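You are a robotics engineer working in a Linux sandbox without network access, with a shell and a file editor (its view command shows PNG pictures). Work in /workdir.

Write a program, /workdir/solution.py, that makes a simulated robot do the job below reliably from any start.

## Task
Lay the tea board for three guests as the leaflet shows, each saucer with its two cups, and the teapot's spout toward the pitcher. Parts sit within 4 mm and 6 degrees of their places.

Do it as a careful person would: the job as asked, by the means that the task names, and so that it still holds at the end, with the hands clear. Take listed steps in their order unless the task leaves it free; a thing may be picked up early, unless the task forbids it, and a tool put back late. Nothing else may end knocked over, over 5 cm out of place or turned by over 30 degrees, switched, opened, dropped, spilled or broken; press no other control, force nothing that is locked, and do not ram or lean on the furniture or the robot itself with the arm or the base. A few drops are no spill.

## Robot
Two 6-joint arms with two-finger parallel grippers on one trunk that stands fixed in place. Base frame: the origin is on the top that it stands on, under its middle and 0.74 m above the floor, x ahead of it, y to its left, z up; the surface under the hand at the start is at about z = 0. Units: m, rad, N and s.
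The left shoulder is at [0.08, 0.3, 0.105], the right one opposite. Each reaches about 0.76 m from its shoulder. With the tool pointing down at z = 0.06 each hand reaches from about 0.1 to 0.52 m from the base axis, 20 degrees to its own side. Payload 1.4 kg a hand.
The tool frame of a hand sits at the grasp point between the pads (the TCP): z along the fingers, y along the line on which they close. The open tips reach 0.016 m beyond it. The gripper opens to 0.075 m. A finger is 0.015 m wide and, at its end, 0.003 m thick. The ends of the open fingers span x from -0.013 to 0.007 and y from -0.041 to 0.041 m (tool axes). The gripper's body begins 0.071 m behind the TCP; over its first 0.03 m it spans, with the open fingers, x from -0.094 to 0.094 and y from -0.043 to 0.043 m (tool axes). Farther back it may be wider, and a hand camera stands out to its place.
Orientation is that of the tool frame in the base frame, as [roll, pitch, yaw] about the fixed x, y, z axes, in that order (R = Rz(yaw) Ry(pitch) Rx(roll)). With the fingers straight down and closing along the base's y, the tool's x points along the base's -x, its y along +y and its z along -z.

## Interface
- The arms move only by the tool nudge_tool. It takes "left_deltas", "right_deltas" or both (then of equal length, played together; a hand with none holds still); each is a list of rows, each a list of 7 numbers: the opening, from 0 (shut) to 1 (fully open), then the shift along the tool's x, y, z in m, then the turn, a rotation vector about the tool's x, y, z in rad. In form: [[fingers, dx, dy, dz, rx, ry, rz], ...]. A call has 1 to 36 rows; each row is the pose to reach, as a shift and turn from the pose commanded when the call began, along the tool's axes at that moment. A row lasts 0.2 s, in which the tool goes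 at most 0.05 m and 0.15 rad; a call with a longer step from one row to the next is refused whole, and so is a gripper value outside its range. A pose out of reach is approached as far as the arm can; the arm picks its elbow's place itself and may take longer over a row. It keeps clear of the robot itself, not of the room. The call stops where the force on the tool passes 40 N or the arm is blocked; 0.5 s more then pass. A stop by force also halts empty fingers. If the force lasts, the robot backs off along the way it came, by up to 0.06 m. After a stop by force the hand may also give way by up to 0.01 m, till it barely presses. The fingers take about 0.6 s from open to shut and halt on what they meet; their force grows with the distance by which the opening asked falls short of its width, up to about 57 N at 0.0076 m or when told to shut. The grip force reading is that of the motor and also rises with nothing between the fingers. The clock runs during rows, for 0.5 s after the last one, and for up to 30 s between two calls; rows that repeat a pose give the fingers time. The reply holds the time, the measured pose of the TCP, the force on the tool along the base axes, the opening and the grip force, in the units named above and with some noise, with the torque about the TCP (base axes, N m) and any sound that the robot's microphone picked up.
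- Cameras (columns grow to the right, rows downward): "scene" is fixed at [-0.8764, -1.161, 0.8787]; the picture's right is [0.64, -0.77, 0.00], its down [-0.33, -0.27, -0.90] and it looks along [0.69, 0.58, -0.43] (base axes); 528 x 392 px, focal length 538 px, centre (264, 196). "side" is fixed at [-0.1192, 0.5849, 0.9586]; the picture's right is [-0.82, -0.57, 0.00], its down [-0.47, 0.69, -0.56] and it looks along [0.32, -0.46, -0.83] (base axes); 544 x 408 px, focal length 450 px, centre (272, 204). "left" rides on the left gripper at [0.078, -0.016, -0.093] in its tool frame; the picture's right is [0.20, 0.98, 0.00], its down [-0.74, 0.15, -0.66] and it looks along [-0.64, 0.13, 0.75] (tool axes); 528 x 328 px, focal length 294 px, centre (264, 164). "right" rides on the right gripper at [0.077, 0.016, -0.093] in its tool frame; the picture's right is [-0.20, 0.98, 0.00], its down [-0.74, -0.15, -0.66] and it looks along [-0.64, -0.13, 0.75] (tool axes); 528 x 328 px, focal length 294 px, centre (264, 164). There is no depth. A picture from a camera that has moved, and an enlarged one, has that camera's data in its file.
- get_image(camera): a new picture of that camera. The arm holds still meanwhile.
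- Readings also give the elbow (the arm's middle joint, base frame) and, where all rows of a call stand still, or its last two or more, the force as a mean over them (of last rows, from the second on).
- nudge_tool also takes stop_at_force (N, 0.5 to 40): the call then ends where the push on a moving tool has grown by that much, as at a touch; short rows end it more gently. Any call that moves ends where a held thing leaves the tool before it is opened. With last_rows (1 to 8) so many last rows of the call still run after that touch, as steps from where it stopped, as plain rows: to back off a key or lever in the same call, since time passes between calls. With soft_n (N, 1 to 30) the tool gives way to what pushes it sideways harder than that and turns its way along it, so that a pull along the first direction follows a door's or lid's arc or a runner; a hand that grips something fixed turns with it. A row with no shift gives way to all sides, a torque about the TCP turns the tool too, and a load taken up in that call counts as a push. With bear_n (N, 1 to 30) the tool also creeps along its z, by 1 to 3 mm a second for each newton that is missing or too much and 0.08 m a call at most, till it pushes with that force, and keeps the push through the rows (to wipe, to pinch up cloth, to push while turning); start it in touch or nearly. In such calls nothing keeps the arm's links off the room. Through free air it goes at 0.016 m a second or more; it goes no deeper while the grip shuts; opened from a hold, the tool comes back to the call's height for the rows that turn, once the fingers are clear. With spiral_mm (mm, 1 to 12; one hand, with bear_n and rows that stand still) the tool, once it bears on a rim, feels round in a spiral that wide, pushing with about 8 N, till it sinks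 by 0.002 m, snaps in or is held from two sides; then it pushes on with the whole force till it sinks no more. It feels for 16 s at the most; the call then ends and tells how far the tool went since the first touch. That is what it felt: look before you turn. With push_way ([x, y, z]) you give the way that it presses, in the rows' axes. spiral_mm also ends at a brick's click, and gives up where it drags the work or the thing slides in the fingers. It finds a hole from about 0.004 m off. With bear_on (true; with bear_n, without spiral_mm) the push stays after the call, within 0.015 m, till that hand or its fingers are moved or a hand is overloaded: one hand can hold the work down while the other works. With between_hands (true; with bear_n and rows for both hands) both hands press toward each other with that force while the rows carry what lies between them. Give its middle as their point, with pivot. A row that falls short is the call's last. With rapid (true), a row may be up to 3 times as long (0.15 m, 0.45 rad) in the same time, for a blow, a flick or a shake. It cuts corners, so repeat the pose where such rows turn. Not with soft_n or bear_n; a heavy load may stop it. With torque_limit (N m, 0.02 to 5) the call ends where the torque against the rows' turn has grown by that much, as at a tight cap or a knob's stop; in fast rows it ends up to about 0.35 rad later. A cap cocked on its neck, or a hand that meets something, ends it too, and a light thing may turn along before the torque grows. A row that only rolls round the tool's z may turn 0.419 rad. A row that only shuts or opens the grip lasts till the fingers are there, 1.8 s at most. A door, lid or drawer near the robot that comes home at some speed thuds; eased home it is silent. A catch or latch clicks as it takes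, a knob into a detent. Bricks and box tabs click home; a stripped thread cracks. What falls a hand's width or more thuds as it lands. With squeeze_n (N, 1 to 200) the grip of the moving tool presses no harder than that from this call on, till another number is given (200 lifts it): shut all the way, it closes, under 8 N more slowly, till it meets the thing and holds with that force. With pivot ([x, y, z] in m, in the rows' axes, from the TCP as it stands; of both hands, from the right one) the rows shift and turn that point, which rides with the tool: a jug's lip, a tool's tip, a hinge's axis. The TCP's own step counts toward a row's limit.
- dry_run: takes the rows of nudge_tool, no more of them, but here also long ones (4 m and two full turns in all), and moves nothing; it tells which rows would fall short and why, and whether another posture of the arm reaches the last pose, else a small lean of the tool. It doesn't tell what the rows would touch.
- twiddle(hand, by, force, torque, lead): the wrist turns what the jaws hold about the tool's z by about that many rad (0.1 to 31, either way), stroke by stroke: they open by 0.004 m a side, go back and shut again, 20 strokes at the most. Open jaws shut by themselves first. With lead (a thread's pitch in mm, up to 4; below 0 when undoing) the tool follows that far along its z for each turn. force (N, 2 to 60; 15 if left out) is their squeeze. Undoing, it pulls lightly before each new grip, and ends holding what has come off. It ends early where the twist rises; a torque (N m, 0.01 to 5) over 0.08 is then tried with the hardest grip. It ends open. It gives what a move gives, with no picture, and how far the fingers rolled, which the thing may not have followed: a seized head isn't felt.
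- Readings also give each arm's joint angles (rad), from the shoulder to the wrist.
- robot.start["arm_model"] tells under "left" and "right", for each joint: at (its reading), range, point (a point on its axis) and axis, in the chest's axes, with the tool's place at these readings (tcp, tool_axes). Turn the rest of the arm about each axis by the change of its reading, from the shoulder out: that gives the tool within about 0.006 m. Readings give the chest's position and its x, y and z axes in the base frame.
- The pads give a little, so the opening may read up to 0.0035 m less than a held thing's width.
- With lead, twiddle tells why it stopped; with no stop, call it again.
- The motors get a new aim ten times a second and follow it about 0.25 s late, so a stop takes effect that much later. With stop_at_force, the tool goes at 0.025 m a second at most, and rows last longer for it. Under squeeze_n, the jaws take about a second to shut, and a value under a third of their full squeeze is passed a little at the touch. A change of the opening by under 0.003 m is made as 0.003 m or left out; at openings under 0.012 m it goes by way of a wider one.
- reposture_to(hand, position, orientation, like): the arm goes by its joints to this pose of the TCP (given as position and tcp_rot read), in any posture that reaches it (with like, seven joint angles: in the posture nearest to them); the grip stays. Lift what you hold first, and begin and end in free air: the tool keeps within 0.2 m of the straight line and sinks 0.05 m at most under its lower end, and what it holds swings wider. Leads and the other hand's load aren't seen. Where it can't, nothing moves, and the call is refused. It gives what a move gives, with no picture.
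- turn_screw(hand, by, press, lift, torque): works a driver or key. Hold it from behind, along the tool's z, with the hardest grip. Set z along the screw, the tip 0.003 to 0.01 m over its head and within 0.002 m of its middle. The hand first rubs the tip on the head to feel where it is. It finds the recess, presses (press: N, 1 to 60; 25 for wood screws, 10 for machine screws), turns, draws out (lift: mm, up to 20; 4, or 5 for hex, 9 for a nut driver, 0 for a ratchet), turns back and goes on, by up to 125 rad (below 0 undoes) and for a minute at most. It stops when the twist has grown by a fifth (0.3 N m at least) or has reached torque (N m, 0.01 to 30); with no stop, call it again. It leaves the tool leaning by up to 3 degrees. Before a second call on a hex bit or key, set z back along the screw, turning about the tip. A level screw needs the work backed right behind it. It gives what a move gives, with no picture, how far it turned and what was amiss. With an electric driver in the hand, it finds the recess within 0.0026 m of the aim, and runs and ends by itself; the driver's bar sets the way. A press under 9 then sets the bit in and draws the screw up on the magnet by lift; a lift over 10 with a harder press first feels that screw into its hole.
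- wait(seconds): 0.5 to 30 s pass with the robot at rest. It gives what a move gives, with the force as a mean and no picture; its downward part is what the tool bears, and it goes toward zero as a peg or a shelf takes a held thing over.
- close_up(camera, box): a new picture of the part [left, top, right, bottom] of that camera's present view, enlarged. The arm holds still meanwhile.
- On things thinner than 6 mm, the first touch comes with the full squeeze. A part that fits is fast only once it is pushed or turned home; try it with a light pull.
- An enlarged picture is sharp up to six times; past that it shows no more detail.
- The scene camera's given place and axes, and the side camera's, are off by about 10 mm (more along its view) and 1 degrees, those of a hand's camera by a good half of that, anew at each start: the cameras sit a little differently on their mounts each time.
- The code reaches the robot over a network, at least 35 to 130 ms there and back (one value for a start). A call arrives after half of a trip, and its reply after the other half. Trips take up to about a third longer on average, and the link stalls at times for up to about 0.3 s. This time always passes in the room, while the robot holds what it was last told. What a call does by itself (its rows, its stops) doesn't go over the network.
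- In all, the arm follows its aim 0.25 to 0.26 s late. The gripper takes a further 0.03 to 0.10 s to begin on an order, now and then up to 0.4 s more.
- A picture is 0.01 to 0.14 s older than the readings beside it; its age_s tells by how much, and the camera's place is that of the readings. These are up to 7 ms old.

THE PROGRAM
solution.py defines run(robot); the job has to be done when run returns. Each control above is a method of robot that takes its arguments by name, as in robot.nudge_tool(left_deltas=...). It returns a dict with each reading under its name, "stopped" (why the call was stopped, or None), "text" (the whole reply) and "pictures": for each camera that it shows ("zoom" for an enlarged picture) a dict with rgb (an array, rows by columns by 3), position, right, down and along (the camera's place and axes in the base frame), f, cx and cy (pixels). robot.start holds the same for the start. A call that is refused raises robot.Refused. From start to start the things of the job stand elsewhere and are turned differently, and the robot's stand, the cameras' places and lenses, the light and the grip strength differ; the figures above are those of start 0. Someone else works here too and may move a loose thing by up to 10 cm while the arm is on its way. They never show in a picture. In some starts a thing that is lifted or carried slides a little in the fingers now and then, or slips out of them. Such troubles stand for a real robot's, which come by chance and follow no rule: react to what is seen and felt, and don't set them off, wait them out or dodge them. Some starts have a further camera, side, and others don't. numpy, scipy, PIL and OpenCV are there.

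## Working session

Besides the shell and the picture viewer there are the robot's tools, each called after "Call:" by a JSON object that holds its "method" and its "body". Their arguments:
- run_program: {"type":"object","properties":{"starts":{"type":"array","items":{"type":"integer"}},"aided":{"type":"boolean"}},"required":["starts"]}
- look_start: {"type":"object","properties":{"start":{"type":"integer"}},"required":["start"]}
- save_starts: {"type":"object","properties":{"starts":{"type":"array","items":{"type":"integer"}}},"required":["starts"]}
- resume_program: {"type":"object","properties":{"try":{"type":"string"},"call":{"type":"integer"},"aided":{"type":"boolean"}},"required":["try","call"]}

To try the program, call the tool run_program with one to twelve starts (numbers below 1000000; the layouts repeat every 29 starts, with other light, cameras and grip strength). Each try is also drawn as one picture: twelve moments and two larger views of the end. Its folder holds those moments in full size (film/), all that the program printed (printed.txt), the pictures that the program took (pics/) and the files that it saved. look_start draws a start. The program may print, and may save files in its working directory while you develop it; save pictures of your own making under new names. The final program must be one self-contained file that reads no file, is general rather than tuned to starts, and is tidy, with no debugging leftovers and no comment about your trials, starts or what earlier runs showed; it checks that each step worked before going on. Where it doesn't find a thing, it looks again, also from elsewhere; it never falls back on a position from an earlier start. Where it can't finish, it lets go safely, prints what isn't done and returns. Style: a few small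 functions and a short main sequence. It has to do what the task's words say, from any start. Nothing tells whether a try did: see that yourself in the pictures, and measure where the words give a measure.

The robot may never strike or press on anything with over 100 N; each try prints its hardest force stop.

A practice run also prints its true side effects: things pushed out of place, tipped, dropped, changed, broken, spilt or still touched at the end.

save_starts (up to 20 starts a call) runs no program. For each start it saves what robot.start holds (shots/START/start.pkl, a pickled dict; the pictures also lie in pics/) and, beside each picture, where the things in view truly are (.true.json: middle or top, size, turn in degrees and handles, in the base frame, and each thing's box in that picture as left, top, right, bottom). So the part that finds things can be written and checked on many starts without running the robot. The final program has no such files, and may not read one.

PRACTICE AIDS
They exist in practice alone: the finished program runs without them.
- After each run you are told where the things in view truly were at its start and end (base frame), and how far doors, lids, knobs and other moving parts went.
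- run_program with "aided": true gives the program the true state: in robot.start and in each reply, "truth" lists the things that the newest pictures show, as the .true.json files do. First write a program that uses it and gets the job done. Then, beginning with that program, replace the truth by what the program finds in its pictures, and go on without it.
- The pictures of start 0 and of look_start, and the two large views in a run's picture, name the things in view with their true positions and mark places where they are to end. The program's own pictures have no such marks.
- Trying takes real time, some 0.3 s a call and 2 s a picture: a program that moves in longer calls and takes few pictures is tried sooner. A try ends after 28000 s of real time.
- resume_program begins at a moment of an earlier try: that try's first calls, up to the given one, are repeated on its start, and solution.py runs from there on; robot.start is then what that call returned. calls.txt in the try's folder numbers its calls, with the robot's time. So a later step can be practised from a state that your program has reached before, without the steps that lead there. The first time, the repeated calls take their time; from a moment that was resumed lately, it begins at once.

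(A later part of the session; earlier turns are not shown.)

```bash
cd /workdir/dev; sed -n 271,530p src/p6_world.py
```

```text
    def top_of(self, thing):
        """The thing itself if nothing stands on it, else what has to come off first."""
        return next((self.top_of(other) for other in self.known() if other.parent is thing), thing)

    def screens(self, view, thing):
        """Whatever else may hide the thing, in the camera's frame."""
        room = view.room
        others = self.solids(but=thing) + [screen for arm, _, gap in view.stances for screen in arm.screens(gap)]
        return [(shape, room @ pose) for shape, pose in others]

    def expected(self, view, frame, shape):
        """A shape's pose in the camera's frame, and that pose's covariance."""
        pose, rows = view.room @ frame.pose, frame.motion_from(view.camera)
        return pose, rows @ self.filter.cov @ rows.T + fit_doubt(view, shape, pose)

    def accept(self, view, frame, shape, fit):
        """Corrects all estimates by a fit that began at the frame's expected pose."""
        soften = np.linalg.inv(np.eye(6) + fit.info @ fit_doubt(view, shape, view.room @ frame.pose))
        self.filter.update(frame.motion_from(view.camera), soften @ fit.info, soften @ fit.pull)

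    def colour_match(self, view, thing, fit):
        """How much of the thing's fitted outline has its colour, and how much of that patch spills over."""
        pose, screens = view.room @ thing.pose @ pose_of(fit.step), self.screens(view, thing)
        depth = np.linalg.norm(moved(pose, thing.shape.middle[None]))
        nearer = [(s, T) for s, T in screens if np.linalg.norm(moved(T, s.middle[None])) + s.radius / 2 < depth
                  or s is PALM or s in FINGER_SCREENS.values()]
        outline, own = view.silhouette([(thing.tinted, pose)]), view.colours == thing.colour
        inside = outline & ~view.silhouette(nearer)
        blobs = cv2.connectedComponents((own & (inside | ~view.silhouette(screens))).astype(np.uint8))[1]
        spill = np.sum(np.isin(blobs, blobs[inside & own]) & ~outline)
        return np.sum(inside & own) / (inside.sum() + 1), spill / (inside.sum() + spill + 1)

    def measure(self, view, thing):
        """Fits the thing's edges near where it is expected; None if the view shows too little of it."""
        pose, prior = self.expected(view, thing, thing.shape)
        if not view.contains(moved(pose, thing.shape.skin)).any():
            return None
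        fit = fit_edges(view, thing.shape, pose, 2 * prior, self.screens(view, thing))
        if fit:
            fit.surprise = fit.step @ np.linalg.solve(prior, fit.step)
        return fit

    def refine(self, views, thing):
        """Corrects the estimates by each view that bears them out: the count of edges and the merit in each."""
        outcome = {}
        for view in views:
            fit = self.measure(view, thing)
            telling = fit and fit.count > 16 * np.log(fit.doubt)
            outcome[view] = (fit.count, fit.hits - max(fit.surprise - 12, 0) / 150) if telling else (0, 0)
            if outcome[view][1] > 0.5:
                self.accept(view, thing, thing.shape, fit)
        return outcome

    def track(self, views, thing, anew=False):
        """Refines the thing's pose; anew, also which way it faces. True if it is seen, False if it is missed."""
        start, (same, *others) = self.filter.save(), thing.kind.turns
        counts, merits = np.transpose(list(self.refine(views, thing).values()))
        if not counts.any():
            return None
        weights, options = np.minimum(counts, 150), [(merits, same, 0, self.filter.save())]
        doubtful = bool(counts.sum() > 60 and (anew or merits[counts > 0].min() < 0.78))
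        telling = np.flatnonzero(counts > 0.4 * weights.max())
        leaders = {telling[0], telling[merits[telling].argmin()]}
        trials = [*product([same], (2.5, 6), leaders)] * doubtful + [(turn, 5, telling[0]) for turn in others] * anew
        for turn, shifts, first in trials:
            self.filter.load(start)
            thing.turn(turn)
            thing.loosen(thing.play() * shifts ** 2)
            for arm, *_ in views[0].stances:
                arm.hand.loosen(ASTRAY * (not thing.held and not views[0].anchored))
            outcome = self.refine(views[first:] + views[:first], thing)
            shown, merits = np.transpose([outcome[view] for view in views])
            options.append((merits * np.minimum(1.3 * shown / (counts + 1), 1), turn, shifts, self.filter.save()))
        scores, turned, shifts = np.transpose([(np.average(np.maximum(merits, 0.5), weights=weights), turn is not same, shifts)
                                               for merits, turn, shifts, _ in options])
        scores[1:] *= scores[1:] > (0.7 if scores[0] > 0.55 else 0.6)
        if scores.max() < scores[turned == 0].max() + 0.03:
            scores -= turned + 0.032 * np.sqrt(shifts)
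        merits, *_, state = options[scores.argmax()]
        seen = np.average(merits, weights=weights) > 0.5
        self.filter.load(state if seen else start)
        note("track", thing, seen, counts, options, scores.argmax(), start)
        views[0].anchored |= seen and not thing.held
        return bool(seen) if seen or counts.sum() > 60 else None

    def guesses(self, view, thing):
        """Spots where a patch of the thing's colour and outline lies on bare table: (score, pose in the room)."""
        own, bare = view.colours == thing.colour, view.colours == TABLE
        evidence = np.dstack([1.0 * own - bare, 2.0 * bare - 1])
        evidence[view.silhouette(self.screens(view, thing))] = 0, 0.6
        level = moved(thing.kind.rest, thing.shape.skin)[:, 2].max() * 0.6
        ground = from_above(view, evidence, level, (0, 0.3))
        _, blobs, sizes, _ = cv2.connectedComponentsWithStats((ground[..., 0] > 0).astype(np.uint8))
        too_long = np.hypot(*sizes.T[2:4]) * CELL > 2.6 * thing.shape.radius + 0.06
        ground[too_long[blobs] & (blobs > 0), 0] = 0
        left, top, width, height = cv2.boundingRect((ground[..., 0] > 0.9).astype(np.uint8))
        if not width:
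            return []
        size = int(thing.shape.radius / CELL) + 5
        box = np.s_[max(top - size, 0):top + height + size, max(left - size, 0):left + width + size]
        yaws, scores = np.arange(0, np.pi, np.pi / 16) if thing.kind.ways else [0.0], []
        for yaw in yaws:
            inside = footprint(thing.tinted, spin(Z_AXIS, yaw) @ thing.kind.rest, CELL, 2 * size + 1)
            ring = cv2.dilate(inside, np.ones((7, 7))) - cv2.dilate(inside, np.ones((3, 3)))
            fill, clear = (cv2.filter2D(ground[box][..., k], -1, mask / mask.sum(), borderType=cv2.BORDER_CONSTANT)
                           for k, mask in enumerate((inside, ring)))
            scores.append((fill > 0.1) * (fill + clear))
        best, turn = np.max(scores, 0), np.argmax(scores, 0)
        peaks = (best > 0.7) & (best == cv2.dilate(best, np.ones((size, size))))
        return [(best[i, j], flat(*GROUND[box][i, j], yaws[turn[i, j]]) @ thing.kind.rest) for i, j in np.argwhere(peaks)]

    def patches(self, thing, views):
        """Points where the views agree on a patch of the thing's colour that nothing known explains."""
        levels, votes = np.arange(0.005, 0.14, 0.01), 0
        other_colours = [other.shape for other in self.known() if other.colour != thing.colour]
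        for view in views:
            screens = [screen for screen in self.screens(view, thing) if screen[0] is not SHAPES["board"]]
            own = (view.colours == thing.colour) & ((thing.colour != RED) | (view.hues[0] > 0.3))
            evidence = 1.0 * (own & ~view.silhouette(screen for screen in screens if screen[0] not in other_colours))
            evidence -= ~own & ~view.silhouette(screens)
            votes += np.dstack([from_above(view, evidence, level, 0) for level in levels])
        blobs = ndimage.value_indices(ndimage.label(votes > 0.55 * len(views))[0], ignore_value=0).values()
        blobs = [np.c_[GROUND[i, j, :2], levels[k]][k < k.min() + 7] for i, j, k in blobs]
        blobs = [blob for blob in blobs if len(blob) > 20 and np.ptp(blob, axis=0).max() < 2.6 * thing.shape.radius + 0.09]
        return [blob.mean(0) for blob in sorted(blobs, key=len, reverse=True)[:3]]

    def try_pose(self, view, thing):
        """Fits the thing near a guessed pose: (merit, pose in the room)."""
        seen, prior = self.expected(view, thing, thing.shape)
        fit = fit_edges(view, thing.shape, seen, prior, self.screens(view, thing))
        if not fit:
            return 0.0, thing.local
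        seen = seen @ pose_of(fit.step)
        shown = fit.count / (len(view.edges(thing.shape, seen, [])[0]) + 1)
        shown *= view.contains(moved(seen, thing.shape.skin)).mean()
        return fit.hits * min(1, 0.6 + 0.5 * shown), thing.local @ pose_of(fit.step)

    def verify(self, views, thing):
        """How well the views bear out the thing's pose, by its edges and its colour."""
        counts, merits = [10], [0]
        for view in views:
            if fit := self.measure(view, thing):
                fill, spill = self.colour_match(view, thing, fit)
                counts.append(fit.count)
                merits.append(fit.hits - 0.5 * (1 - fill) - 1.3 * spill)
        return np.average(merits, weights=counts), sum(counts)

    def candidates(self, thing, views):
        """The likeliest places of the thing on the table: (merit, thing, view, pose in that camera's frame)."""
        guesses = []
        for _, pose, view in sorted(((*g, v) for v in views for g in self.guesses(v, thing)), key=lambda g: -g[0]):
            if len(guesses) < 6 and sum(np.linalg.norm((pose - other)[:3, 3]) < 0.04 for other, _ in guesses) < 2:
                guesses.append((pose, view))
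        for guess, view in guesses:
            merit, pose = best_of(self.try_pose(view, thing.rest_at(guess @ turn, GUESSED)) for turn in thing.kind.turns)
            if merit > 0.45:
                yield self.verify(views, thing.rest_at(pose, GUESSED / 3))[0], thing, view, view.room @ pose

    def find(self, things, views, least=0.25):
        """Looks for the things anywhere on the table; a spot goes to the one that fits it best."""
        found = [candidate for thing in things for candidate in self.candidates(thing, views)]
        for merit, thing, view, seen in sorted(found, key=lambda candidate: -candidate[0]):
            pose = inv(view.room) @ seen
            middle = moved(pose, thing.shape.middle[None])
            taken = any(np.linalg.norm(middle - other.middle) < 0.03 for other in self.known())
            taken |= any(shape.distance(moved(inv(place), middle)) < 3 * MM for shape, place in self.solids())
            note("find", view, thing, merit, thing.known, taken, pose)
            if merit > least and not thing.known and not taken:
                self.settle(view, thing, pose)
                shown = {other: other.contains(moved(other.room @ pose, thing.shape.skin)).sum() for other in views}
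                self.refine(sorted((other for other in views if other is not view), key=shown.get, reverse=True), thing)

    def find_fallen(self, thing, views, point):
        """Looks whether the thing lies at a point, turned any way; the pose that explains most edges counts."""
        start, options = self.filter.save(), []
        poses = shift(*point) @ TUMBLES[:, :4 if thing.kind.ways else 1].reshape(-1, 4, 4) @ shift(*-thing.shape.middle)
        for k, view in enumerate(views):
            fits = [self.try_pose(view, thing.lie_at(pose, TUMBLED)) for pose in poses]
            for _ in range(3):
                first, pose = best_of(fits)
                fits = [(merit * (other[:3, 2] @ pose[:3, 2] < 0.95), other) for merit, other in fits]
                self.refine(views[k:] + views[:k], thing.lie_at(pose, TUMBLED / 2))
                merit, count = self.verify(views, thing)
                options.append(((merit - 0.4) * count, self.filter.save()))
                note("fallen", thing, k, first, merit, count)
                self.filter.load(start)
        support, state = best_of(options)
        if support > 25:
            self.filter.load(state)
            thing.known = True

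    def find_standing(self, thing, views):
        """Looks whether the last view clearly shows a lost thing on its seat, or at rest on the table."""
        view, board = views[-1], self.things["board"]
        if board.known:
            self.track([view], board)
            thing.parent, thing.local = thing.support, thing.seat
            self.filter.reset(thing.span, thing.play() * 9)
            fit = self.measure(view, thing)
            if fit and fit.hits > 0.7 and self.colour_match(view, thing, fit)[0] > 0.3:
                thing.known = bool(self.track([view], thing, anew=True))
        if not thing.known:
            self.find([thing], views, 0.58)

    def settle(self, view, thing, pose):
        """Takes a pose that was fitted in the view as that of a thing at rest on the table."""
        thing.rest_at(pose, ANYWHERE)
        thing.known = True
        seen = view.room @ pose
        fit = fit_edges(view, thing.shape, seen, np.diag(spread(0.3 * MM, 0.005) ** 2), self.screens(view, thing))
        if fit:
            fit.pull += fit.info @ step_of(inv(thing.local) @ pose)
            self.accept(view, thing, thing.shape, fit)

    def find_leaflet(self, views):
        """Adds the leaflet as an obstacle, by the line behind the board where its white foot meets the table."""
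        white = 0
        for view in views:
            paper = 1.0 * np.isin(view.colours, (GREY, BLUE)) - (view.colours == TABLE)
            white += from_above(view, paper * ~view.silhouette(self.screens(view, None)), 0, 0)
        board = self.things["board"].pose
        x, y, _ = np.moveaxis(moved(inv(board), GROUND), -1, 0)
        behind = (np.abs(x - 0.25) < 0.15) & (np.abs(y) < 0.2)
        yaws, scores = heading(board) + np.arange(-12, 13) * DEG, []
        for yaw in yaws:
            x, y, _ = np.moveaxis(moved(spin(Z_AXIS, -yaw), np.mgrid[-50:51, -50:51, 0:1].T[0] * CELL), -1, 0)
            line = (np.abs(x) < 0.012) * (np.abs(y) < 0.24) * np.where((x > 0) & (np.abs(y) < 0.21), 1.0, -1.0)
            scores.append(cv2.filter2D(np.clip(white, -1, 1), -1, line) * behind)
        turn, i, j = np.unravel_index(np.argmax(scores), np.shape(scores))
        note("leaflet", np.max(scores))
        self.fixtures.append((LEAFLET, flat(*GROUND[i, j], yaws[turn])))

    def check_fingers(self, arm):
        """Locates the camera on its hand by the fingers that its first picture shows."""
        view = View(arm.camera, arm.camera.first, [arm])
        for side, finger in arm.fingers.items():
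            pose, prior = self.expected(view, finger, FINGERS[side])
            fit = fit_edges(view, FINGERS[side], pose, prior, [(PALM, inv(arm.camera.local))])
            if fit and fit.hits > 0.5:
                self.accept(view, finger, FINGERS[side], fit)


def fit_doubt(view, shape, pose):
    """The covariance that is left in a perfect fit, by flaws of the model and of the picture."""
    sight = shape.middle - inv(pose)[:3, 3]
    distance = np.linalg.norm(sight)
    blur = 0.15 * MM + 0.25 * distance / view.focal
    cov = np.diag(spread(blur, 1.5 * blur / shape.radius) ** 2)
    cov[:3, :3] += np.outer(sight, sight) * (blur / shape.radius) ** 2
    centre = adjoint(shift(*shape.middle))
    return centre @ cov @ centre.T
```

```bash
cd /workdir/dev; cat src/p8_plan.py
```

```text
# ---------------------------------------------------------------- planning

SCAN = ([[(turn + 22) * DEG, 0, 0, 1.4, -0.7, -1.57] for turn in (85, 46, 7, -32, -70)]
        + [[(turn - 22) * DEG, 0, 0, 1.4, 0.7, 1.57] for turn in (-45, -9, 27, 63, 99)])
PARK = SCAN[-1]
ROBOT_ZONES = np.array([(0.06, 0.3, 0.08, 0.17), (0.06, -0.3, 0.08, 0.17), (0, 0, 0.1, 0.135)])


class Relief:
    """The obstacles' heights over the table, widened by each of several margins."""
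    CELL, CORNER, SIZE = 2.5 * MM, np.array([-0.4, -1.1]), np.array([560, 880])
    MARGINS = np.array([0.3, 1, 2, 3, 4, 6, 8])

    def __init__(self, solids):
        layers = []
        for cloud in (moved(pose, cloud) for shape, pose in solids for cloud in shape.clouds):
            cells = np.round((cloud[:, :2] - self.CORNER) / self.CELL * 16).astype(np.int32)
            levels = np.linspace(cloud[:, 2].min(), cloud[:, 2].max(), int(np.ptp(cloud[:, 2]) / (3 * MM)) + 2)
            layers += [(top, cv2.convexHull(cells[cloud[:, 2] >= level])) for level, top in zip(levels, levels[1:])]
        self.heights = np.zeros(self.SIZE[::-1], np.float32)
        for top, outline in sorted(layers, key=lambda layer: layer[0]):
            cv2.fillConvexPoly(self.heights, outline, top, shift=4)
        discs = (np.hypot(*np.mgrid[-8:9, -8:9]) <= r + 0.3 for r in self.MARGINS)
        self.widened = np.dstack([cv2.dilate(self.heights, disc.astype(np.uint8)) for disc in discs])

    def cells(self, points):
        cells = np.clip(((points[..., :2] - self.CORNER) / self.CELL + 0.5).astype(int), 0, self.SIZE - 1)
        return cells[..., 1], cells[..., 0]

    def room(self, clouds, below, arm=None):
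        """How far each cloud of points is to the side of whatever comes within `below` of its height."""
        clear = (clouds[..., 2:] - below > self.widened[self.cells(clouds)]).all(-2)
        if arm:
            parked = shift(0.06, -0.3 * arm.sign) @ spin(Z_AXIS, -arm.sign * PARK[0])
            clear &= PARKED_ARM.distance(moved(inv(parked), clouds[..., ::7, :])).min(-1)[..., None] > self.MARGINS * self.CELL
        return (clear * self.MARGINS).max(-1) * self.CELL


def ways_out(arm, posture):
    """Postures above a posture, and above and nearer to the arm's foot."""
    hand = arm.links(posture)[6]
    inward = arm.base[:2, 3] - hand[:2, 3]
    inward -= unit(inward) * min(np.linalg.norm(inward), 0.3)
    up = np.maximum(np.arange(0.1, 0.33, 0.04) - hand[2, 3], 0.02)
    hands = [shift(*share * inward, up) @ hand for share in (0, 0.25, 1)] + [standoff(hand)[None]]
    folded = [[posture[0], -0.2, -0.2, 1.4, 0, posture[5]]]
    return np.clip(np.vstack([arm.joints(np.vstack(hands)), folded]), LIMITS[0] + 0.03, LIMITS[1] - 0.03)


def plan_route(world, arm, goal):
    """Postures that lead the arm and its load over everything to the goal posture."""
    relief, body = Relief(world.solids(but=arm.load)), arm.body(max(arm.gap, arm.opening * FULL_GAP))
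    if arm.load:
        body = np.vstack([body, moved(arm.load.local, arm.load.shape.skin)])
    postures = np.vstack([arm.q, goal, ways_out(arm, arm.q), ways_out(arm, goal)])
    hands = arm.links(postures)[:, 6, :3, 3]
    costs = 0.15 + np.abs(postures - postures[:, None]).max(-1) + 2 * np.linalg.norm(hands - hands[:, None], axis=-1)

    def tolls(i, j):
        """What a leg costs for each margin from things and table that it doesn't keep; less is asked near the ends."""
        q = np.linspace(postures[i], postures[j], int(np.abs(postures[i] - postures[j]).max() / 0.04) + 4)
        cloud, away = arm.cloud(q, body), arm.links(q)[:, 6, :3, 3] - hands[:2, None]
        for margin, toll in ((0.02, 2), (0.012, 4), (0.006, 8), (0.0025, 30)):
            margins = np.minimum(0.3 * np.linalg.norm(away, axis=-1).min(0), margin)
            floor = np.minimum(2 * np.linalg.norm(away[..., :2], axis=-1).min(0), 0.005 + 4 * margin) - 3 * MM
            tight = (relief.room(cloud, margins[:, None, None], arm) < margins - 2 * MM) | (cloud[..., 2].min(1) < floor)
            if not tight.any():
                return
            yield toll * (1 + tight.sum() / 10)

    checked = set()
    while True:
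        route, onward = [0], dijkstra(costs, indices=1, return_predecessors=True)[1]
        while route[-1] != 1:
            route.append(onward[route[-1]])
        leg = next((leg for leg in zip(route, route[1:]) if leg not in checked), None)
        if leg is None:
            note("route", arm, route, tolls)
            return postures[route[1:]]
        checked |= {leg, leg[::-1]}
        costs[leg] = costs[leg[::-1]] = costs[leg] + sum(tolls(*leg))


def lookouts(world, arms, point, distance=0.3):
    """Postures that have a point in the middle of a camera's picture, from different sides: (arm, posture)."""
    relief, options = Relief(world.solids()), []
    turns, tilts = np.arange(0, 360, 20)[:, None] * DEG, np.arange(-20, 51, 10) * DEG
    for arm in arms:
        aims = shift(*point) @ spin(Z_AXIS, turns) @ spin(Y_AXIS, np.pi - tilts)
        postures = arm.joints(aims @ shift(*-(arm.camera.local @ shift(z=distance))[:3, 3]))
        for i, j in np.argwhere(leeway(postures) > 0.05):
            if relief.room(arm.cloud(postures[i, j], arm.body(FULL_GAP)), 0.03, arm) > 0.019:
                options.append((tilts[j] + 0.02 / leeway(postures[i, j]), turns[i, 0], arm, postures[i, j]))
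    chosen = []
    for _, turn, arm, posture in sorted(options, key=lambda option: option[0]):
        if all(np.cos(turn - other) < 0.7 for other, *_ in chosen):
            chosen.append((turn, arm, posture))
    return [option[1:] for option in chosen]


def effort(arm, hands, gap, lift, relief, most=2000, below=0.5 * MM):
    """How awkward each of the hand's poses is, with its ways in and out; infinite where it can't be had."""
    ways = np.stack([hands, standoff(hands, 0.4), standoff(hands), shift(z=lift) @ hands]).reshape(4, -1, 4, 4)
    near = np.flatnonzero(leeway(arm.joints(ways[0])) > 0.005)
    postures = arm.joints(ways[:, near])
    slack = leeway(postures).min(0)
    tilt, across = np.arccos(-ways[0, near, 2, 2].clip(-1, 1)), np.maximum(-arm.sign * postures[0, :, 0] - 0.8, 0)
    palms = moved(ways[:, near], np.array([[0, 0, -0.09]]))
    cramp = np.max(ROBOT_ZONES[:, 3] - np.linalg.norm(palms - ROBOT_ZONES[:, :3], axis=-1), (0, 2), initial=0)
    strain = 0.02 / np.maximum(slack, 1e-9) + 0.4 * tilt ** 2 + across + 100 * cramp
    for tried in arm.tried:
        strain += 0.8 * np.exp(-np.sum(((ways[0, near] - tried) / [0.6, 0.6, 0.6, 0.04]) ** 2, (1, 2)))
    cost, body = np.full(ways.shape[1], np.inf), arm.body(gap)
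    for k in np.argsort(strain)[:min(most, np.sum(slack > 0.005))]:
        room = relief.room(arm.cloud(postures[:3, k], body), below, arm).min()
        cost[near[k]] = strain[k] + 2.5 * MM / room if room else np.inf
    return cost.reshape(hands.shape[:-2])


@dataclass
class Move:
    """An arm takes a thing at `pick` and sets it down, held at `grip`, on its seat or else at `spot`."""
    cost: float
    arm: Arm
    pick: np.ndarray
    level: np.ndarray
    grip: np.ndarray
    spot: np.ndarray = None
    kind: Kind = None


def best_move(arm, picks, first, grips, last, spot=None):
    """The easiest move, from the efforts of the grips at both of its ends."""
    costs = first.min(0) + last.min(0)
    k = costs.argmin()
    i, j = first[:, k].argmin(), last[:, k].argmin()
    return Move(costs[k], arm, picks[i, k], grips[i % len(grips), k], grips[j, k], spot)


def room_at(thing, poses, relief):
    """How far the thing would be from everything else at each of these poses."""
    return relief.room(moved(poses, thinned(thing.shape.skin, 12 * MM)) * [1, 1, 0], -0.1 * MM)


def free_spots(world, thing, relief, attitude):
    """Poses, in random order, in which the thing can be set down on bare table, well away from its edges."""
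    x, y, yaw = np.random.default_rng(0).uniform([0.12, -0.4, 0], [0.52, 0.4, 2 * np.pi], (3000, 3)).T
    spots = flat(x, y, 0, yaw) @ attitude
    return spots[(room_at(thing, spots, relief) > 0.014) & (np.abs(y - world.things["board"].pose[1, 3]) < 0.55)]


def nearest_spot(world, arm):
    """A spot on the table where an arm can easily set down what it holds."""
    thing, relief = arm.load, Relief(world.solids(but=arm.load))
    rest, gap = thing.kind.rest, thing.kind.free_gap
    thing.turn(min(thing.kind.alike, key=lambda turn: (rest @ inv(thing.local @ turn))[2, 2]))
    lowest = moved(rest @ inv(thing.local), arm.body(gap))[:, 2].min()
    spots = shift(z=max(-lowest, 0)) @ free_spots(world, thing, relief, rest)
    costs = effort(arm, shift(z=4 * MM) @ spots @ inv(thing.local), gap, 0.02, relief, most=300)
    if not np.isfinite(costs).any():
        raise Failed(f"there is no room for the {thing.name}")
    return spots[np.argmin(costs + 2 * np.linalg.norm(spots[:, :3, 3] - thing.middle, axis=1))]


def surroundings(world, thing):
    """What the open hand keeps clear of as it takes a thing: the thing too, unless its head overhangs the fingers."""
    itself = [] if thing.kind.stick and thing.parent else [(thing.shape, shift(z=2 * MM) @ thing.pose)]
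    return Relief(world.solids(but=thing) + itself)


def plan_move(world, arms, thing, aside=False):
    """The move that takes the thing to its seat or, failing that, to a spot from where one does."""
    kind, relief, around = thing.kind, Relief(world.solids(but=thing)), surroundings(world, thing)
    grips, _ = kind.grips()
    picks, drawbacks = kind.grips((0, -0.5, 0.5, -1, 1) if kind.lean else (0,))
    here = {arm: effort(arm, thing.pose @ picks, kind.open_gap, thing.way_up, around) + drawbacks for arm in arms}
    there = {arm: effort(arm, shift(z=kind.drop * MM) @ thing.target @ grips, kind.free_gap, 0.055, relief)
             for arm in arms}
    best = min((best_move(arm, picks, here[arm], grips, there[arm]) for arm in arms), key=lambda move: move.cost)
    best.cost = np.inf if aside else best.cost

    def leg(spot, ends):
        """The easiest move between a spot and the place where the grips have the efforts `ends`."""
        moves = []
        for arm in arms:
            some = np.argsort(ends[arm].min(0))[:min(12, np.isfinite(ends[arm].min(0)).sum())]
            costs = effort(arm, spot @ grips[:, some], kind.free_gap, 0.02, relief, most=6)
            if np.isfinite(costs).any():
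                moves.append(best_move(arm, picks[:, some], ends[arm][:, some], grips[:, some], costs, spot))
        return min(moves, key=lambda move: move.cost, default=None)

    least = sum(min(costs.min() for costs in ends.values()) for ends in (here, there)) + 1.6
    for spot in free_spots(world, thing, relief, kind.rest)[:400] if best.cost > least else []:
        second = leg(spot, there)
        first = second and second.cost + 1 < best.cost and leg(spot, here)
        if first and first.cost + second.cost + 0.6 < best.cost:
            best, first.cost = first, first.cost + second.cost + 0.6
        if best.cost < least + 0.3:
            break
    note("plan", thing, here, there, best)
    return best


def plan_righting(world, arms, thing):
    """The move that stands a toppled thing up, lets it fall to its feet, or lays it where it can be stood up."""
    relief, around, moves = Relief(world.solids(but=thing)), surroundings(world, thing), [Move(np.inf, *[None] * 4)]
    clasps = thing.kind.clasps(thing.shape)
    steep = np.vstack([grips[(thing.kind.rest @ grips)[:, 2, 2] < -0.6] for _, grips in clasps])
    turn = unit(np.cross(thing.up, [0, 0, 1])) * np.arccos(thing.up[2])
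    for share, height in ((1, 0), (0.6, 0.018) if thing.kind.stick else (0, 0)):
        attitude = pose_of(np.r_[0, 0, 0, share * turn]) @ shift(*-thing.middle) @ thing.pose
        attitude[2, 3] += height - moved(attitude, np.vstack(thing.shape.lumps))[:, 2].min()
        spots = free_spots(world, thing, relief, attitude)[:80]
        later = np.array([0.0 if share else min(effort(arm, spot @ steep, FULL_GAP, 0.02, relief, most=3).min() for arm in arms)
                          for spot in spots])
        good = later < later.min(initial=np.inf) + 0.4
        spots, later = spots[good], later[good]
        for arm, (kind, grips) in product(arms, clasps):
            picks = effort(arm, thing.pose @ grips, kind.open_gap, thing.way_up, around)
            picks += 3 * np.abs((thing.pose @ grips)[:, 2, 1])
            for k in np.argsort(picks)[:min(30, np.isfinite(picks).sum() * len(spots))]:
                costs = picks[k] + later + effort(arm, spots @ grips[k], kind.free_gap, 0.02, relief, most=4)
                moves.append(Move(costs.min() + 3.5 * (share < 1), arm, *[grips[k]] * 3, spots[costs.argmin()], kind))
    best = min(moves, key=lambda move: move.cost)
    note("righting", thing, best)
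    return best


def plan_drag(world, arms, thing):
    """How shut fingertips, pressed onto a thing, drag it to where it is easily taken: (cost, arm, press, way)."""
    kind, relief, best = thing.kind, Relief(world.solids(but=thing)), (np.inf, None, None, None)
    if thing.parent or thing.toppled or not kind.hollows:
        return best
    presses, grips = kind.presses(), kind.grips()[0]
    presses = presses[thing.shape.distance(moved(presses, thinned(arms[0].body(0), 4 * MM))).min(-1) > 0]
    at_start = {arm: effort(arm, thing.pose @ presses, 0, 0.02, relief) for arm in arms}
    for turn, far in product(np.arange(0, 360, 20) * DEG, (0.03, 0.06, 0.09)):
        way = shift(*np.outer([np.cos(turn), np.sin(turn)], np.linspace(0, far, 5))) @ thing.pose
        room = room_at(thing, way, relief)
        if room.min() < min(room[0], 0.005) or room[-1] < 0.007 or way[-1, 0, 3] < 0.12:
            continue
        taking = min(effort(arm, way[-1] @ grips, kind.open_gap, 0.02, relief, most=60).min() for arm in arms)
        for arm in arms:
            some = np.argsort(at_start[arm])[:20]
            costs = np.max([at_start[arm][some], *effort(arm, way[[2, 4], None] @ presses[some], 0, 0.02, relief)], 0)
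            option = costs.min() + taking + 3 * far, arm, presses[some[costs.argmin()]], way[-1] @ inv(way[0])
            best = min(best, option, key=lambda option: option[0])
    note("drag", thing, best)
    return best
```

```bash
cd /workdir/dev; cat src/p9_job.py; cat hooks.py
```

```text
# ---------------------------------------------------------------- the job

AIM_TO_TAKE = np.array([2 * MM, 2 * MM, 2 * MM, 2 * DEG, 2 * DEG, 2 * DEG])
AIM_TO_PUT = np.array([0.9 * MM, 0.9 * MM, 2.5 * MM, 1 * DEG, 1 * DEG, 0.8 * DEG])
TRIES_TO_ENTER = np.array([(0, 0), (0, 0), (1, 1), (-1, -1), (1, -1), (-1, 1)]) * 1.5 * MM


def mirrored(arm, posture):
    return np.array(posture) * [arm.sign, 1, 1, 1, arm.sign, arm.sign]


class Job:
    """The steps of the job. One arm works at a time, while the other is parked."""

    def __init__(self, robot):
        self.robot, self.world = robot, World()
        self.arms = [Arm(robot, self.world.filter, side) for side in ("left", "right")]
        self.board, *self.parts = self.world.things.values()
        self.busy, self.cameras = None, []

    def travel(self, arm, posture):
        """Takes an arm to a posture, with the other one out of its way."""
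        if self.busy not in (None, arm):
            self.park()
        self.busy = arm
        arm.follow(*plan_route(self.world, arm, posture))

    def park(self):
        if self.busy:
            self.travel(self.busy, mirrored(self.busy, PARK))
        self.busy = None

    def look(self, arm, *watched, anew=False, closely=False):
        """Refines what is near by new pictures. Fails if a watched thing, or one on the table, is not there."""
        views = [arm.look()]
        if closely:
            views += [camera.close_up(watched[0].middle, 0.1, self.arms) for camera in self.cameras]
        for thing in self.world.near(arm.pose[:3, 3], watched):
            missed = self.world.track(views, thing, anew and thing in watched) is False
            if missed and thing.held:
                raise Failed(f"the {thing.name} has shifted in the fingers")
            if missed and (thing in watched or thing.parent is None):
                thing.lose()
                self.world.find([thing], views[:1], 0.45)
                if not arm.load or thing in watched:
                    raise Failed(f"the {thing.name} is not where it was")

    def survey(self):
        """Sweeps both cameras over the table and finds the board, the leaflet and the parts."""
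        world, views = self.world, []
        for arm in self.arms:
            world.check_fingers(arm)
            for posture in SCAN:
                arm.follow(mirrored(arm, posture))
                views.append(arm.look())
            arm.opening, arm.camera.table_hue = 1.0, table_hue(views[-len(SCAN):])
        world.find([self.board], views)
        if not self.board.known:
            self.search(self.board)
        world.find_leaflet(views)
        for least in (0.55, 0.25):
            world.find([part for part in self.parts if not part.known], views, least)

    def enlist_cameras(self):
        """Locates the room's cameras by the board. Those that show it well give a second sight of each seat."""
        for name in sorted(self.robot.start["pictures"].keys() & {"scene", "side"}):
            camera = Camera(self.world.filter, self.robot, name, np.r_[0.008, 0.008, 0.02, [0.8 * DEG] * 3])
            views = (camera.close_up(self.board.middle, reach, self.arms) for reach in (0.5, 0.2))
            if all(self.world.refine([view], self.board)[view][1] > 0.55 for view in views):
                self.cameras.append(camera)
        note("cameras", self.cameras)

    def views_of(self, point, sides, distance=0.3):
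        """Pictures of a point from several sides, taken as they are asked for."""
        for arm, posture in lookouts(self.world, self.arms, point, distance)[:sides]:
            self.travel(arm, posture)
            yield arm.look()

    def search(self, thing):
        """Looks for a thing from where it last was outward, and from three sides at each patch of its colour."""
        world, middle = self.world, self.board.pose[:3, 3]
        last = middle if thing.seen_at is None else thing.seen_at[:3, 3]
        sweep = [np.array([x, middle[1] + y, 0]) for y in np.arange(-0.6, 0.7, 0.2) for x in (0.15, 0.37, 0.6)]
        sweep.sort(key=lambda point: np.linalg.norm(point - last))
        aims, checked = [(last, 3)] + [(point, sides) for sides in (1, 2) for point in sweep], []
        while aims and not thing.known:
            (point, sides), views = aims.pop(0), []
            for view in self.views_of(point * [1, 1, 0], sides):
                views.append(view)
                world.find_standing(thing, views)
                if thing.known:
                    return
            for patch in world.patches(thing, views) if views and thing.support else []:
                if sides > 1 and np.linalg.norm((patch - point)[:2]) < 0.08 and not thing.known:
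                    world.find_fallen(thing, views, patch)
                elif all(np.linalg.norm((patch - other)[:2]) > 0.05 for other in checked):
                    aims.insert(0, (patch, 3))
                checked.append(patch)
            if sides > 1 and not thing.known:
                world.find([thing], views, 0.35)
        if not thing.known:
            raise Missing(f"the {thing.name} is not to be seen")

    def approach(self, arm, thing, pose, gap):
        """Brings the hand to a pose on a thing, and looks at the thing twice on the way."""
        arm.opening = gap / FULL_GAP
        arm.tried.append(thing.pose @ pose)
        self.travel(arm, arm.joints(standoff(thing.pose @ pose)))
        self.look(arm, thing, anew=True)
        relief = surroundings(self.world, thing) if gap else Relief(self.world.solids(but=thing))
        off = length(step_of(inv(arm.pose) @ standoff(thing.pose @ pose)))
        if off > 0.7 or effort(arm, thing.pose @ pose, gap, thing.way_up, relief) == np.inf:
            raise Failed(f"the {thing.name} has to be taken in another way")
        if off > 0.15:
            arm.glide(standoff(thing.pose @ pose))
        try:
            arm.glide(standoff(thing.pose @ pose, 0.4))
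            self.look(arm, thing)
            arm.glide(thing.pose @ pose, 0.3)
            arm.creep(thing.pose @ pose, PINCH, AIM_TO_TAKE, 2)
            note("grasp", arm, thing, pose)
            if np.linalg.norm(arm.miss(thing.pose @ pose, PINCH)[:3]) > 4 * MM:
                raise Failed(f"the fingers can't get at the {thing.name}")
        except Failed:
            arm.withdraw()
            raise

    def take(self, thing, move):
        """Picks a thing up."""
        arm, kind, lift = move.arm, move.kind or thing.kind, thing.way_up
        self.approach(arm, thing, move.pick, kind.open_gap)
        arm.grip(0, kind.squeeze)
        if abs(arm.gap - (kind.width - 1) * MM) > 5 * MM:
            arm.grip(kind.open_gap)
            arm.withdraw()
            raise Failed(f"the fingers missed the {thing.name}")
        arm.load, arm.held_gap = thing, arm.gap
        thing.hold(arm.hand, move.level, move.grip)
        arm.glide(shift(z=lift) @ arm.pose)

    def drag(self, thing):
        """Drags a thing over the table to where it can be taken."""
        cost, arm, press, way = plan_drag(self.world, self.arms, thing)
        if cost == np.inf:
            thing.lose()
            raise Failed(f"no hand can take the {thing.name} or drag it")
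        self.approach(arm, thing, inv(thing.pose) @ shift(z=6 * MM) @ thing.pose @ press, 0)
        hand = shift(z=-3.5 * MM) @ thing.pose @ press
        arm.glide(hand, 0.2)
        arm.glide(way @ hand, 0.25)
        arm.glide(shift(z=0.02) @ arm.pose)
        thing.local = way @ thing.local
        thing.lose()

    def put(self, arm):
        """Sets the held thing into its seat."""
        thing = arm.load
        rim, drop = thing.kind.depth * MM, thing.kind.drop * MM

        def hand(height, aside=(0, 0)):
            return shift(*aside, height) @ thing.target @ inv(thing.local)

        arm.tried.append(hand(drop))
        self.travel(arm, arm.joints(hand(rim + 0.015)))
        self.look(arm, thing, thing.support, anew=True, closely=True)
        if effort(arm, hand(drop), thing.kind.free_gap, 0, Relief(self.world.solids(but=thing)), below=-MM) == np.inf:
            raise Failed(f"the {thing.name} has slid too far in the fingers")
        if length(step_of(inv(arm.pose) @ hand(rim + 0.015))) > 1.5:
            self.travel(arm, arm.joints(hand(rim + 0.015)))
        for aside in TRIES_TO_ENTER:
            arm.glide(hand(rim + 0.004, aside))
            self.look(arm, thing, thing.support, closely=True)
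            arm.creep(hand(rim + 0.003, aside), thing.local, AIM_TO_PUT, 5)
            note("lower", arm, thing, hand(0))
            if arm.lower(hand(rim - 4.5 * MM, aside), thing.local, wriggle=True):
                for height in (*np.arange(rim - 0.01, drop + 0.003, -0.014), drop - 1 * MM):
                    if not arm.lower(shift(z=-arm.miss(hand(height), thing.local)[2]) @ arm.pose, thing.local):
                        break
            self.look(arm, thing, thing.support, closely=True)
            note("down", arm, thing, hand(drop))
            if thing.fits(1.2, drop):
                return self.let_go(arm, thing.support)
            arm.glide(shift(z=0.004 - arm.miss(hand(rim), thing.local)[2]) @ arm.pose)
        raise Failed(f"the {thing.name} does not go into its seat")

    def put_aside(self, arm, spot):
        """Sets the held thing down on the table."""
        thing = arm.load
        self.travel(arm, arm.joints(shift(z=0.02) @ spot @ inv(thing.local)))
        with suppress(Failed):
            self.look(arm, thing)
        arm.glide(shift(z=0.005) @ spot @ inv(thing.local))
        arm.glide(shift(z=-1 * MM) @ spot @ inv(thing.local), 0.2)
        self.let_go(arm, None)

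    def let_go(self, arm, support):
        """Opens the fingers, draws the hand back and looks at what it has set down."""
        thing, arm.load = arm.load, None
        arm.assume(arm.q)
        thing.release(support)
        arm.grip(max(thing.kind.free_gap, arm.held_gap + 12 * MM))
        arm.withdraw()
        self.look(arm, thing, anew=True, closely=bool(support))
        note("placed", arm, thing)

    def free_hand(self):
        """Sets down what a failed step has left in the hand, or takes a shut hand up."""
        arm = self.busy
        if arm and arm.load:
            self.put_aside(arm, nearest_spot(self.world, arm))
        elif arm and arm.opening == 0:
            arm.withdraw()
            arm.grip(FULL_GAP)

    def advance(self, part):
        """Does the next thing that brings a part nearer to its seat."""
        self.free_hand()
        for thing in self.world.things.values():
            if not thing.known:
                self.search(thing)
        if not part.is_seated():
            top = self.world.top_of(part)
            move = (plan_righting(self.world, self.arms, top) if top.toppled
                    else plan_move(self.world, self.arms, top, aside=top is not part))
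            if move.cost == np.inf:
                return self.drag(top)
            self.take(top, move)
            if move.spot is not None:
                return self.put_aside(move.arm, move.spot)
            self.put(move.arm)
        part.placed = part.is_seated()

    def lay(self, part):
        """Brings a part to its seat, and tries again where a step fails."""
        trouble = "it does not sit right"
        for arm in self.arms:
            arm.tried.clear()
        for _ in range(14):
            try:
                self.advance(part)
            except Missing:
                raise
            except Failed as failure:
                trouble = failure
                note("trouble", part, trouble)
            if part.placed:
                return
        raise Failed(f"gave up on the {part.name}: {trouble}")

    def inspect(self):
        """Looks over the laid board from several sides. A part is lost if most views show it out of its place."""
        votes = dict.fromkeys(self.parts, 0)
        for y in (0.09, -0.09):
            for view in self.views_of(moved(self.board.pose, np.array([[0, y, 0.04]]))[0], 3, 0.23):
                self.world.track([view], self.board)
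                for part in self.parts:
                    part.placed = False
                    seen = self.world.track([view], part)
                    good = seen and part.is_seated(allowance=1.3)
                    note("vote", part, seen, good)
                    votes[part] += 0 if seen is None else 1 if good else -1
                    if not part.is_seated():
                        part.bed()
                    part.placed = True
        for part in self.parts:
            if votes[part] < 0:
                part.lose()
        note("inspected", self, votes)

    def finish(self):
        """Lets go of anything that is still held, takes the hands clear and tells what is left."""
        with suppress(Failed):
            self.free_hand()
        with suppress(Failed):
            if self.busy and self.busy.load:
                self.busy.glide(shift(z=-0.3) @ self.busy.pose, stop_at_force=12)
                self.let_go(self.busy, None)
        with suppress(Failed):
            self.park()
        left = [part.name for part in self.parts if not part.placed]
        print("Not in place: " + ", ".join(left) if left else "The tea board is laid.")


def run(robot):
    job = Job(robot)
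    try:
        job.survey()
        job.enlist_cameras()
        for _ in range(3):
            for part in job.parts:
                if not part.placed:
                    job.lay(part)
            job.inspect()
            if all(part.placed for part in job.parts):
                break
    except Failed as trouble:
        print("Stopped:", trouble)
    job.finish()


# ---------------------------------------------------------------- development hooks
import os, pickle, resource, time, traceback
START = int(os.getcwd().rpartition("start")[2]) if "start" in os.getcwd() else 0; INJECT = 1000 <= START < 2000; LIMIT = 2000 if INJECT else 1500
np.set_printoptions(precision=1, suppress=True, linewidth=200)
cv2.setNumThreads(1)
DEV = dict(calls=0, t=0.0, log=None, tracks=[], votes={})


def say(*a):
    if DEV["log"] is None: DEV["log"] = open("log.txt", "w")
    if DEV["tracks"]: print("      see", *DEV["tracks"], file=DEV["log"]); DEV["tracks"].clear()
    if a != ("",): print(f"[{DEV['calls']} {DEV['t']:.0f}s]", *a, flush=True, file=DEV["log"])


def mmdeg(T): return step_of(T) / spread(MM, DEG)
def short(n): return "".join(w[0] for w in n.split()) if " " in n else n
def tilt_of(G): return round(np.arctan2(-G[2, 0], -G[2, 2]) / DEG)


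def note(tag, *a):
    if tag == "track":
        t, seen, counts, options, k, start = a; m, turn, shifts, _ = options[k]
        fmt = lambda m: "/".join(f"{x * 100:.0f}" if c else "-" for x, c in zip(m, counts))
        was = start[1][t.filter.members.index(t)]["local"]
        extra = f"<{'T' if not np.allclose(turn, np.eye(4)) else 'W'}{shifts}:{fmt(options[0][0])}{mmdeg(inv(was) @ t.local)}>" if shifts else ""
        DEV["tracks"].append(f"{'' if seen else '!'}{short(t.name)}:{'/'.join(f'{c:.0f}' for c in counts)}={fmt(m)}{extra}")
    elif tag == "cameras": say("CAMERAS", *[(c.name, mmdeg(inv(c.nominal) @ c.local)) for c in a[0]])
    elif tag == "drag": say("DRAG", a[0].name, a[1][0], a[1][-1][:2, 3] * 1e3 if a[1][1] else "")
    elif tag == "righting":
        t, m = a; ang = lambda v: round(np.arccos(np.clip(v, -1, 1)) / DEG)
        say("RIGHT", t.name, ang(t.up[2]), t.middle * 1e3, *(["none"] if m.cost == np.inf else [f"{m.cost:.1f}", m.arm.side, f"w{m.kind.width:.0f}", ang(-(t.pose @ m.pick)[2, 2]), ">", ang(-(m.spot @ m.grip)[2, 2]), "up", ang((m.spot @ inv(t.kind.rest))[2, 2]), m.spot[:2, 3] * 1e3]))
    elif tag == "fallen" and a[3] > 0.45: say("   fallen", a[0].name, a[1], f"{a[3]:.2f}", a[4], a[0].middle * 1e3, round(np.arccos(a[0].up[2].clip(-1, 1)) / DEG))
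    elif tag == "inspected":
        say("INSPECT", *[f"{short(t.name)}:{DEV['votes'].get(t)}" for t in a[1]]); DEV["votes"] = {}
        for t, s in a[1].items():
            if s < 0: say("LOST", t.name)
    elif tag == "vote": DEV["votes"][a[0]] = DEV["votes"].get(a[0], "") + ("." if a[1] is None else "+" if a[2] else "x" if a[1] else "!")
    elif tag == "play":
        arm, steps, options, r = a
        if r["stopped"] or "spiral_mm" in options or "reach" in r["text"]: say("STOP", r["stopped"], "|", [l for l in r["text"].split("\n") if not l.startswith(("left_", "right_", "time", "chest"))][:1])
    elif tag == "plan":
        t, here, there, m = a
        if m.cost == np.inf: return say("PLAN none", t.name, [min(c.min() for c in e.values()) for e in (here, there)], t.pose[:3, 3] * 1e3)
        say("PLAN", t.name, f"{m.cost:.1f}", m.arm.side, "tilt", tilt_of(t.pose @ m.pick), tilt_of((t.target if m.spot is None else m.spot) @ m.grip), "at", t.pose[:3, 3] * 1e3, "" if m.spot is None else ("spot", m.spot[:2, 3] * 1e3))
    elif tag == "route":
        level = max(len(list(a[2](*leg))) for leg in zip(a[1], a[1][1:]))
        if level > 1: say("route tight", level, len(a[1]))
    elif tag == "grasp":
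        arm, t, m = a; say("grasp", arm.miss(t.pose @ m, PINCH) / spread(MM, DEG))
    elif tag in ("lower", "down"):
        arm, t, h = a; say("blocked" if tag == "down" and not t.fits(1.2, t.kind.drop * MM) else tag, arm.miss(h, t.local) / spread(MM, DEG), "F", np.array(DEV["last"][arm.side + "_ft_force"]), f"gap {arm.gap * 1e3:.1f}")
    elif tag == "circle": say("   circle", f"{a[1] * 1e3:.1f}", a[2][:3] * 1e3, a[3] / spread(MM, DEG), "F", np.array(DEV["last"][a[0].side + "_ft_force"]))
    elif tag == "placed":
        arm, t = a; say("PLACED" if t.is_seated() else "PUT" if t.parent else "ASIDE", t.name, mmdeg(inv(t.target) @ t.pose) if t.parent else "")
    elif tag == "trouble": say("TROUBLE", a[0].name, a[1])
    elif tag == "find" and DEV["calls"] > 70: say("find", a[1].name, f"{a[2]:.2f}", a[3], a[4], a[5][:3, 3] * 1e3)


class Recorder:
    def __init__(self, robot):
        self.robot, self.start, self.Refused = robot, robot.start, robot.Refused
        self.file = open("rec.pkl", "wb"); self.dump("start", {}, robot.start)
    def dump(self, name, kw, r):
        light = dict(r, pictures={c: {k: v for k, v in p.items() if k != "rgb"} for c, p in r.get("pictures", {}).items()})
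        pickle.dump((name, kw, light), self.file); self.file.flush()
    def __getattr__(self, name):
        def call(**kw):
            if DEV["tracks"]: say("")
            r = getattr(self.robot, name)(**kw); DEV["calls"] += 1; DEV["t"] = r.get("time", DEV["t"])
            if name == "nudge_tool": DEV["last"] = r
            DEV["truth"] = r.get("truth", [])
            self.dump(name, kw, r)
            if DEV["t"] > LIMIT: raise TimeoutError("dev limit")
            return r
        return call


def event(*a):
    if "events" not in DEV: DEV["events"] = open("events.pkl", "wb")
    pickle.dump((DEV["calls"], *a), DEV["events"]); DEV["events"].flush()


def logged(cls, name, describe):
    plain = getattr(cls, name)
    def call(self, *a, **k):
        if not DEV.get("inside"): event(name, *describe(self, *a, **k))
        DEV["inside"] = DEV.get("inside", 0) + 1
        try: return plain(self, *a, **k)
        finally: DEV["inside"] -= 1
    setattr(cls, name, call)


def dump_look(job, arm, first):
    if "looks" not in DEV: DEV["looks"] = open("looks.pkl", "wb")
    for a in job.arms: a.assume(a.q)
    pickle.dump(dict(call=first, last=DEV["calls"], side=arm.side, gap=arm.gap, hand=arm.pose, load=arm.load and arm.load.name, poses={t.name: t.pose for t in job.world.known()},
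                     cameras={c.name: c.pose for c in (arm.camera, *job.cameras)}, links={a.side: (a.foot.pose @ a.chain.links, a.hand.pose, a.gap) for a in job.arms}, leaflet=job.world.fixtures[-1][1]), DEV["looks"]); DEV["looks"].flush()


plain_look = Job.look
def dumped_look(job, arm, *a, **k):
    first = DEV["calls"] + 1
    try: return plain_look(job, arm, *a, **k)
    finally: dump_look(job, arm, first)
Job.look = dumped_look
logged(Job, "look", lambda job, arm, *w, **k: (arm.side, [t.name for t in w], k, [t.name for t in job.parts if t.placed]))
logged(Job, "search", lambda job, t: (t.name,))
logged(Job, "inspect", lambda job: ())
logged(Thing, "hold", lambda t, hand, level, grip: (t.name, t.filter.members.index(hand), level, grip))
logged(Thing, "release", lambda t, support: (t.name, bool(support)))
logged(Thing, "lose", lambda t: (t.name, t.local))
plain_views = Job.views_of
def dumped_views(job, *a):
    for view in plain_views(job, *a):
        first = DEV["calls"]
        try: yield view
        finally: dump_look(job, view.stances[0][0], first)
Job.views_of = dumped_views
plain_run = run
def run(robot):
    t0 = time.time()
    try: plain_run(Recorder(robot))
    except Exception: say(traceback.format_exc()); print("CRASH", traceback.format_exc()[-200:])
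    say("END real", round(time.time() - t0), "cpu", round(time.process_time()), "rss", resource.getrusage(0).ru_maxrss // 1024)


def dump_state(job):
    F = job.world.filter; index = {id(m): k for k, m in enumerate(F.members)}
    keep = ("local", "errors", "q", "links", "known", "placed", "held", "fallen", "seen_at", "table_hue")
    return dict(cov=F.cov.copy(), cameras=[c.name for c in job.cameras], leaflet=job.world.fixtures[3][1], arms=[(a.reading, a.gap, a.opening) for a in job.arms], busy=job.busy and job.busy.side,
                members=[dict({k: v for k, v in vars(m).items() if k in keep}, parent=index.get(id(m.parent))) for m in F.members])


NAME = {'drip pan':'pan','bamboo grate':'grate','clay teapot':'teapot','teapot infuser':'infuser','clay lid':'lid','sharing pitcher':'pitcher','copper strainer':'strainer','tool block':'block','bamboo scoop':'scoop','pot brush':'brush'}
def truth_of(thing): return next(((t["centre"], t["tilt"]) for t in DEV.get("truth", []) if NAME.get(t["name"], t["name"].replace("oblong ", "")) == thing.name), None)
plain_search = Job.search
def dumped_search(job, thing):
    if "searches" not in DEV: DEV["searches"] = open("searches.pkl", "wb")
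    say("SEARCH", thing.name); pickle.dump(dict(call=DEV["calls"], name=thing.name, state=dump_state(job)), DEV["searches"]); DEV["searches"].flush()
    try: return plain_search(job, thing)
    finally: say("FOUND" if thing.known else "NOT FOUND", thing.name, thing.middle * 1e3, round(np.arccos(thing.up[2].clip(-1, 1)) / DEG), "seat" if thing.parent else "fallen" if thing.fallen else "table", "truth", truth_of(thing))
Job.search = dumped_search

if INJECT:
    RNG = np.random.default_rng(START)
    pools = (["infuser", "pitcher"], ["block", "scoop", "teapot", "lid", "strainer", "brush"], ["green aroma cup", "white aroma cup"], ["green tasting cup", "white tasting cup", "white saucer"])
    DROPS = {str(RNG.choice(p)) for p in pools} | {str(RNG.choice(pools[1]))}
    plain_put, plain_hold = Job.put, Job.take
    def put(job, arm):
        thing, W = arm.load, job.world
        if thing.name not in DROPS: return plain_put(job, arm)
        DROPS.remove(thing.name); relief = Relief(W.solids(but=thing)); over = RNG.random() < 0.4; spots = free_spots(W, thing, relief, np.eye(4)); want = RNG.uniform(40, 90) * DEG
        spots = spots[np.abs(spots[:, 1, 3] - job.board.pose[1, 3]) < 0.42]
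        for k in range(1200):
            at = thing.target[:3, 3] + [*RNG.uniform(-.07, .07, 2), 0] if over and k < 600 else spots[RNG.integers(len(spots)), :3, 3]
            pose = flat(*at[:2], 0, RNG.uniform(0, 2 * np.pi)) @ spin(X_AXIS, want * (1 - k % 600 / 900)) @ spin(Z_AXIS, RNG.uniform(0, 2 * np.pi)) @ thing.kind.rest; skin = moved(pose, thing.shape.skin)
            hand = shift(z=0.04 + (relief.widened[relief.cells(skin)][:, 3] - skin[:, 2]).max()) @ pose @ inv(thing.local)
            if hand[2, 2] > -0.3: continue
            q = arm.joints(hand)
            if leeway(q) > 0.15 and arm.sign * q[0] > -0.8 and relief.room(arm.cloud(q, arm.body(FULL_GAP)), 0.02, arm) > 0.014: break
        else: return plain_put(job, arm)
        job.travel(arm, q); arm.assume(arm.q); say("INJECT drop", thing.name, "over" if over else "", thing.middle * 1e3); thing.lose(); arm.load = None; arm.grip(FULL_GAP)
        raise Failed("injected drop")
    Job.put = put
    plain_thing_hold = Thing.hold
    def hold(thing, *a):
        plain_thing_hold(thing, *a)
        if RNG.random() < 0.25 and not thing.fallen:
            off = np.array([RNG.uniform(-4, 4), 0, RNG.uniform(-5, 2), 0, RNG.uniform(-10, 10), 0]); say("INJECT slide", thing.name, off)
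            thing.local = PINCH @ pose_of(off * spread(MM, DEG)) @ inv(PINCH) @ thing.local; thing.filter.reset(thing.span, thing.play())
    Thing.hold = hold
```

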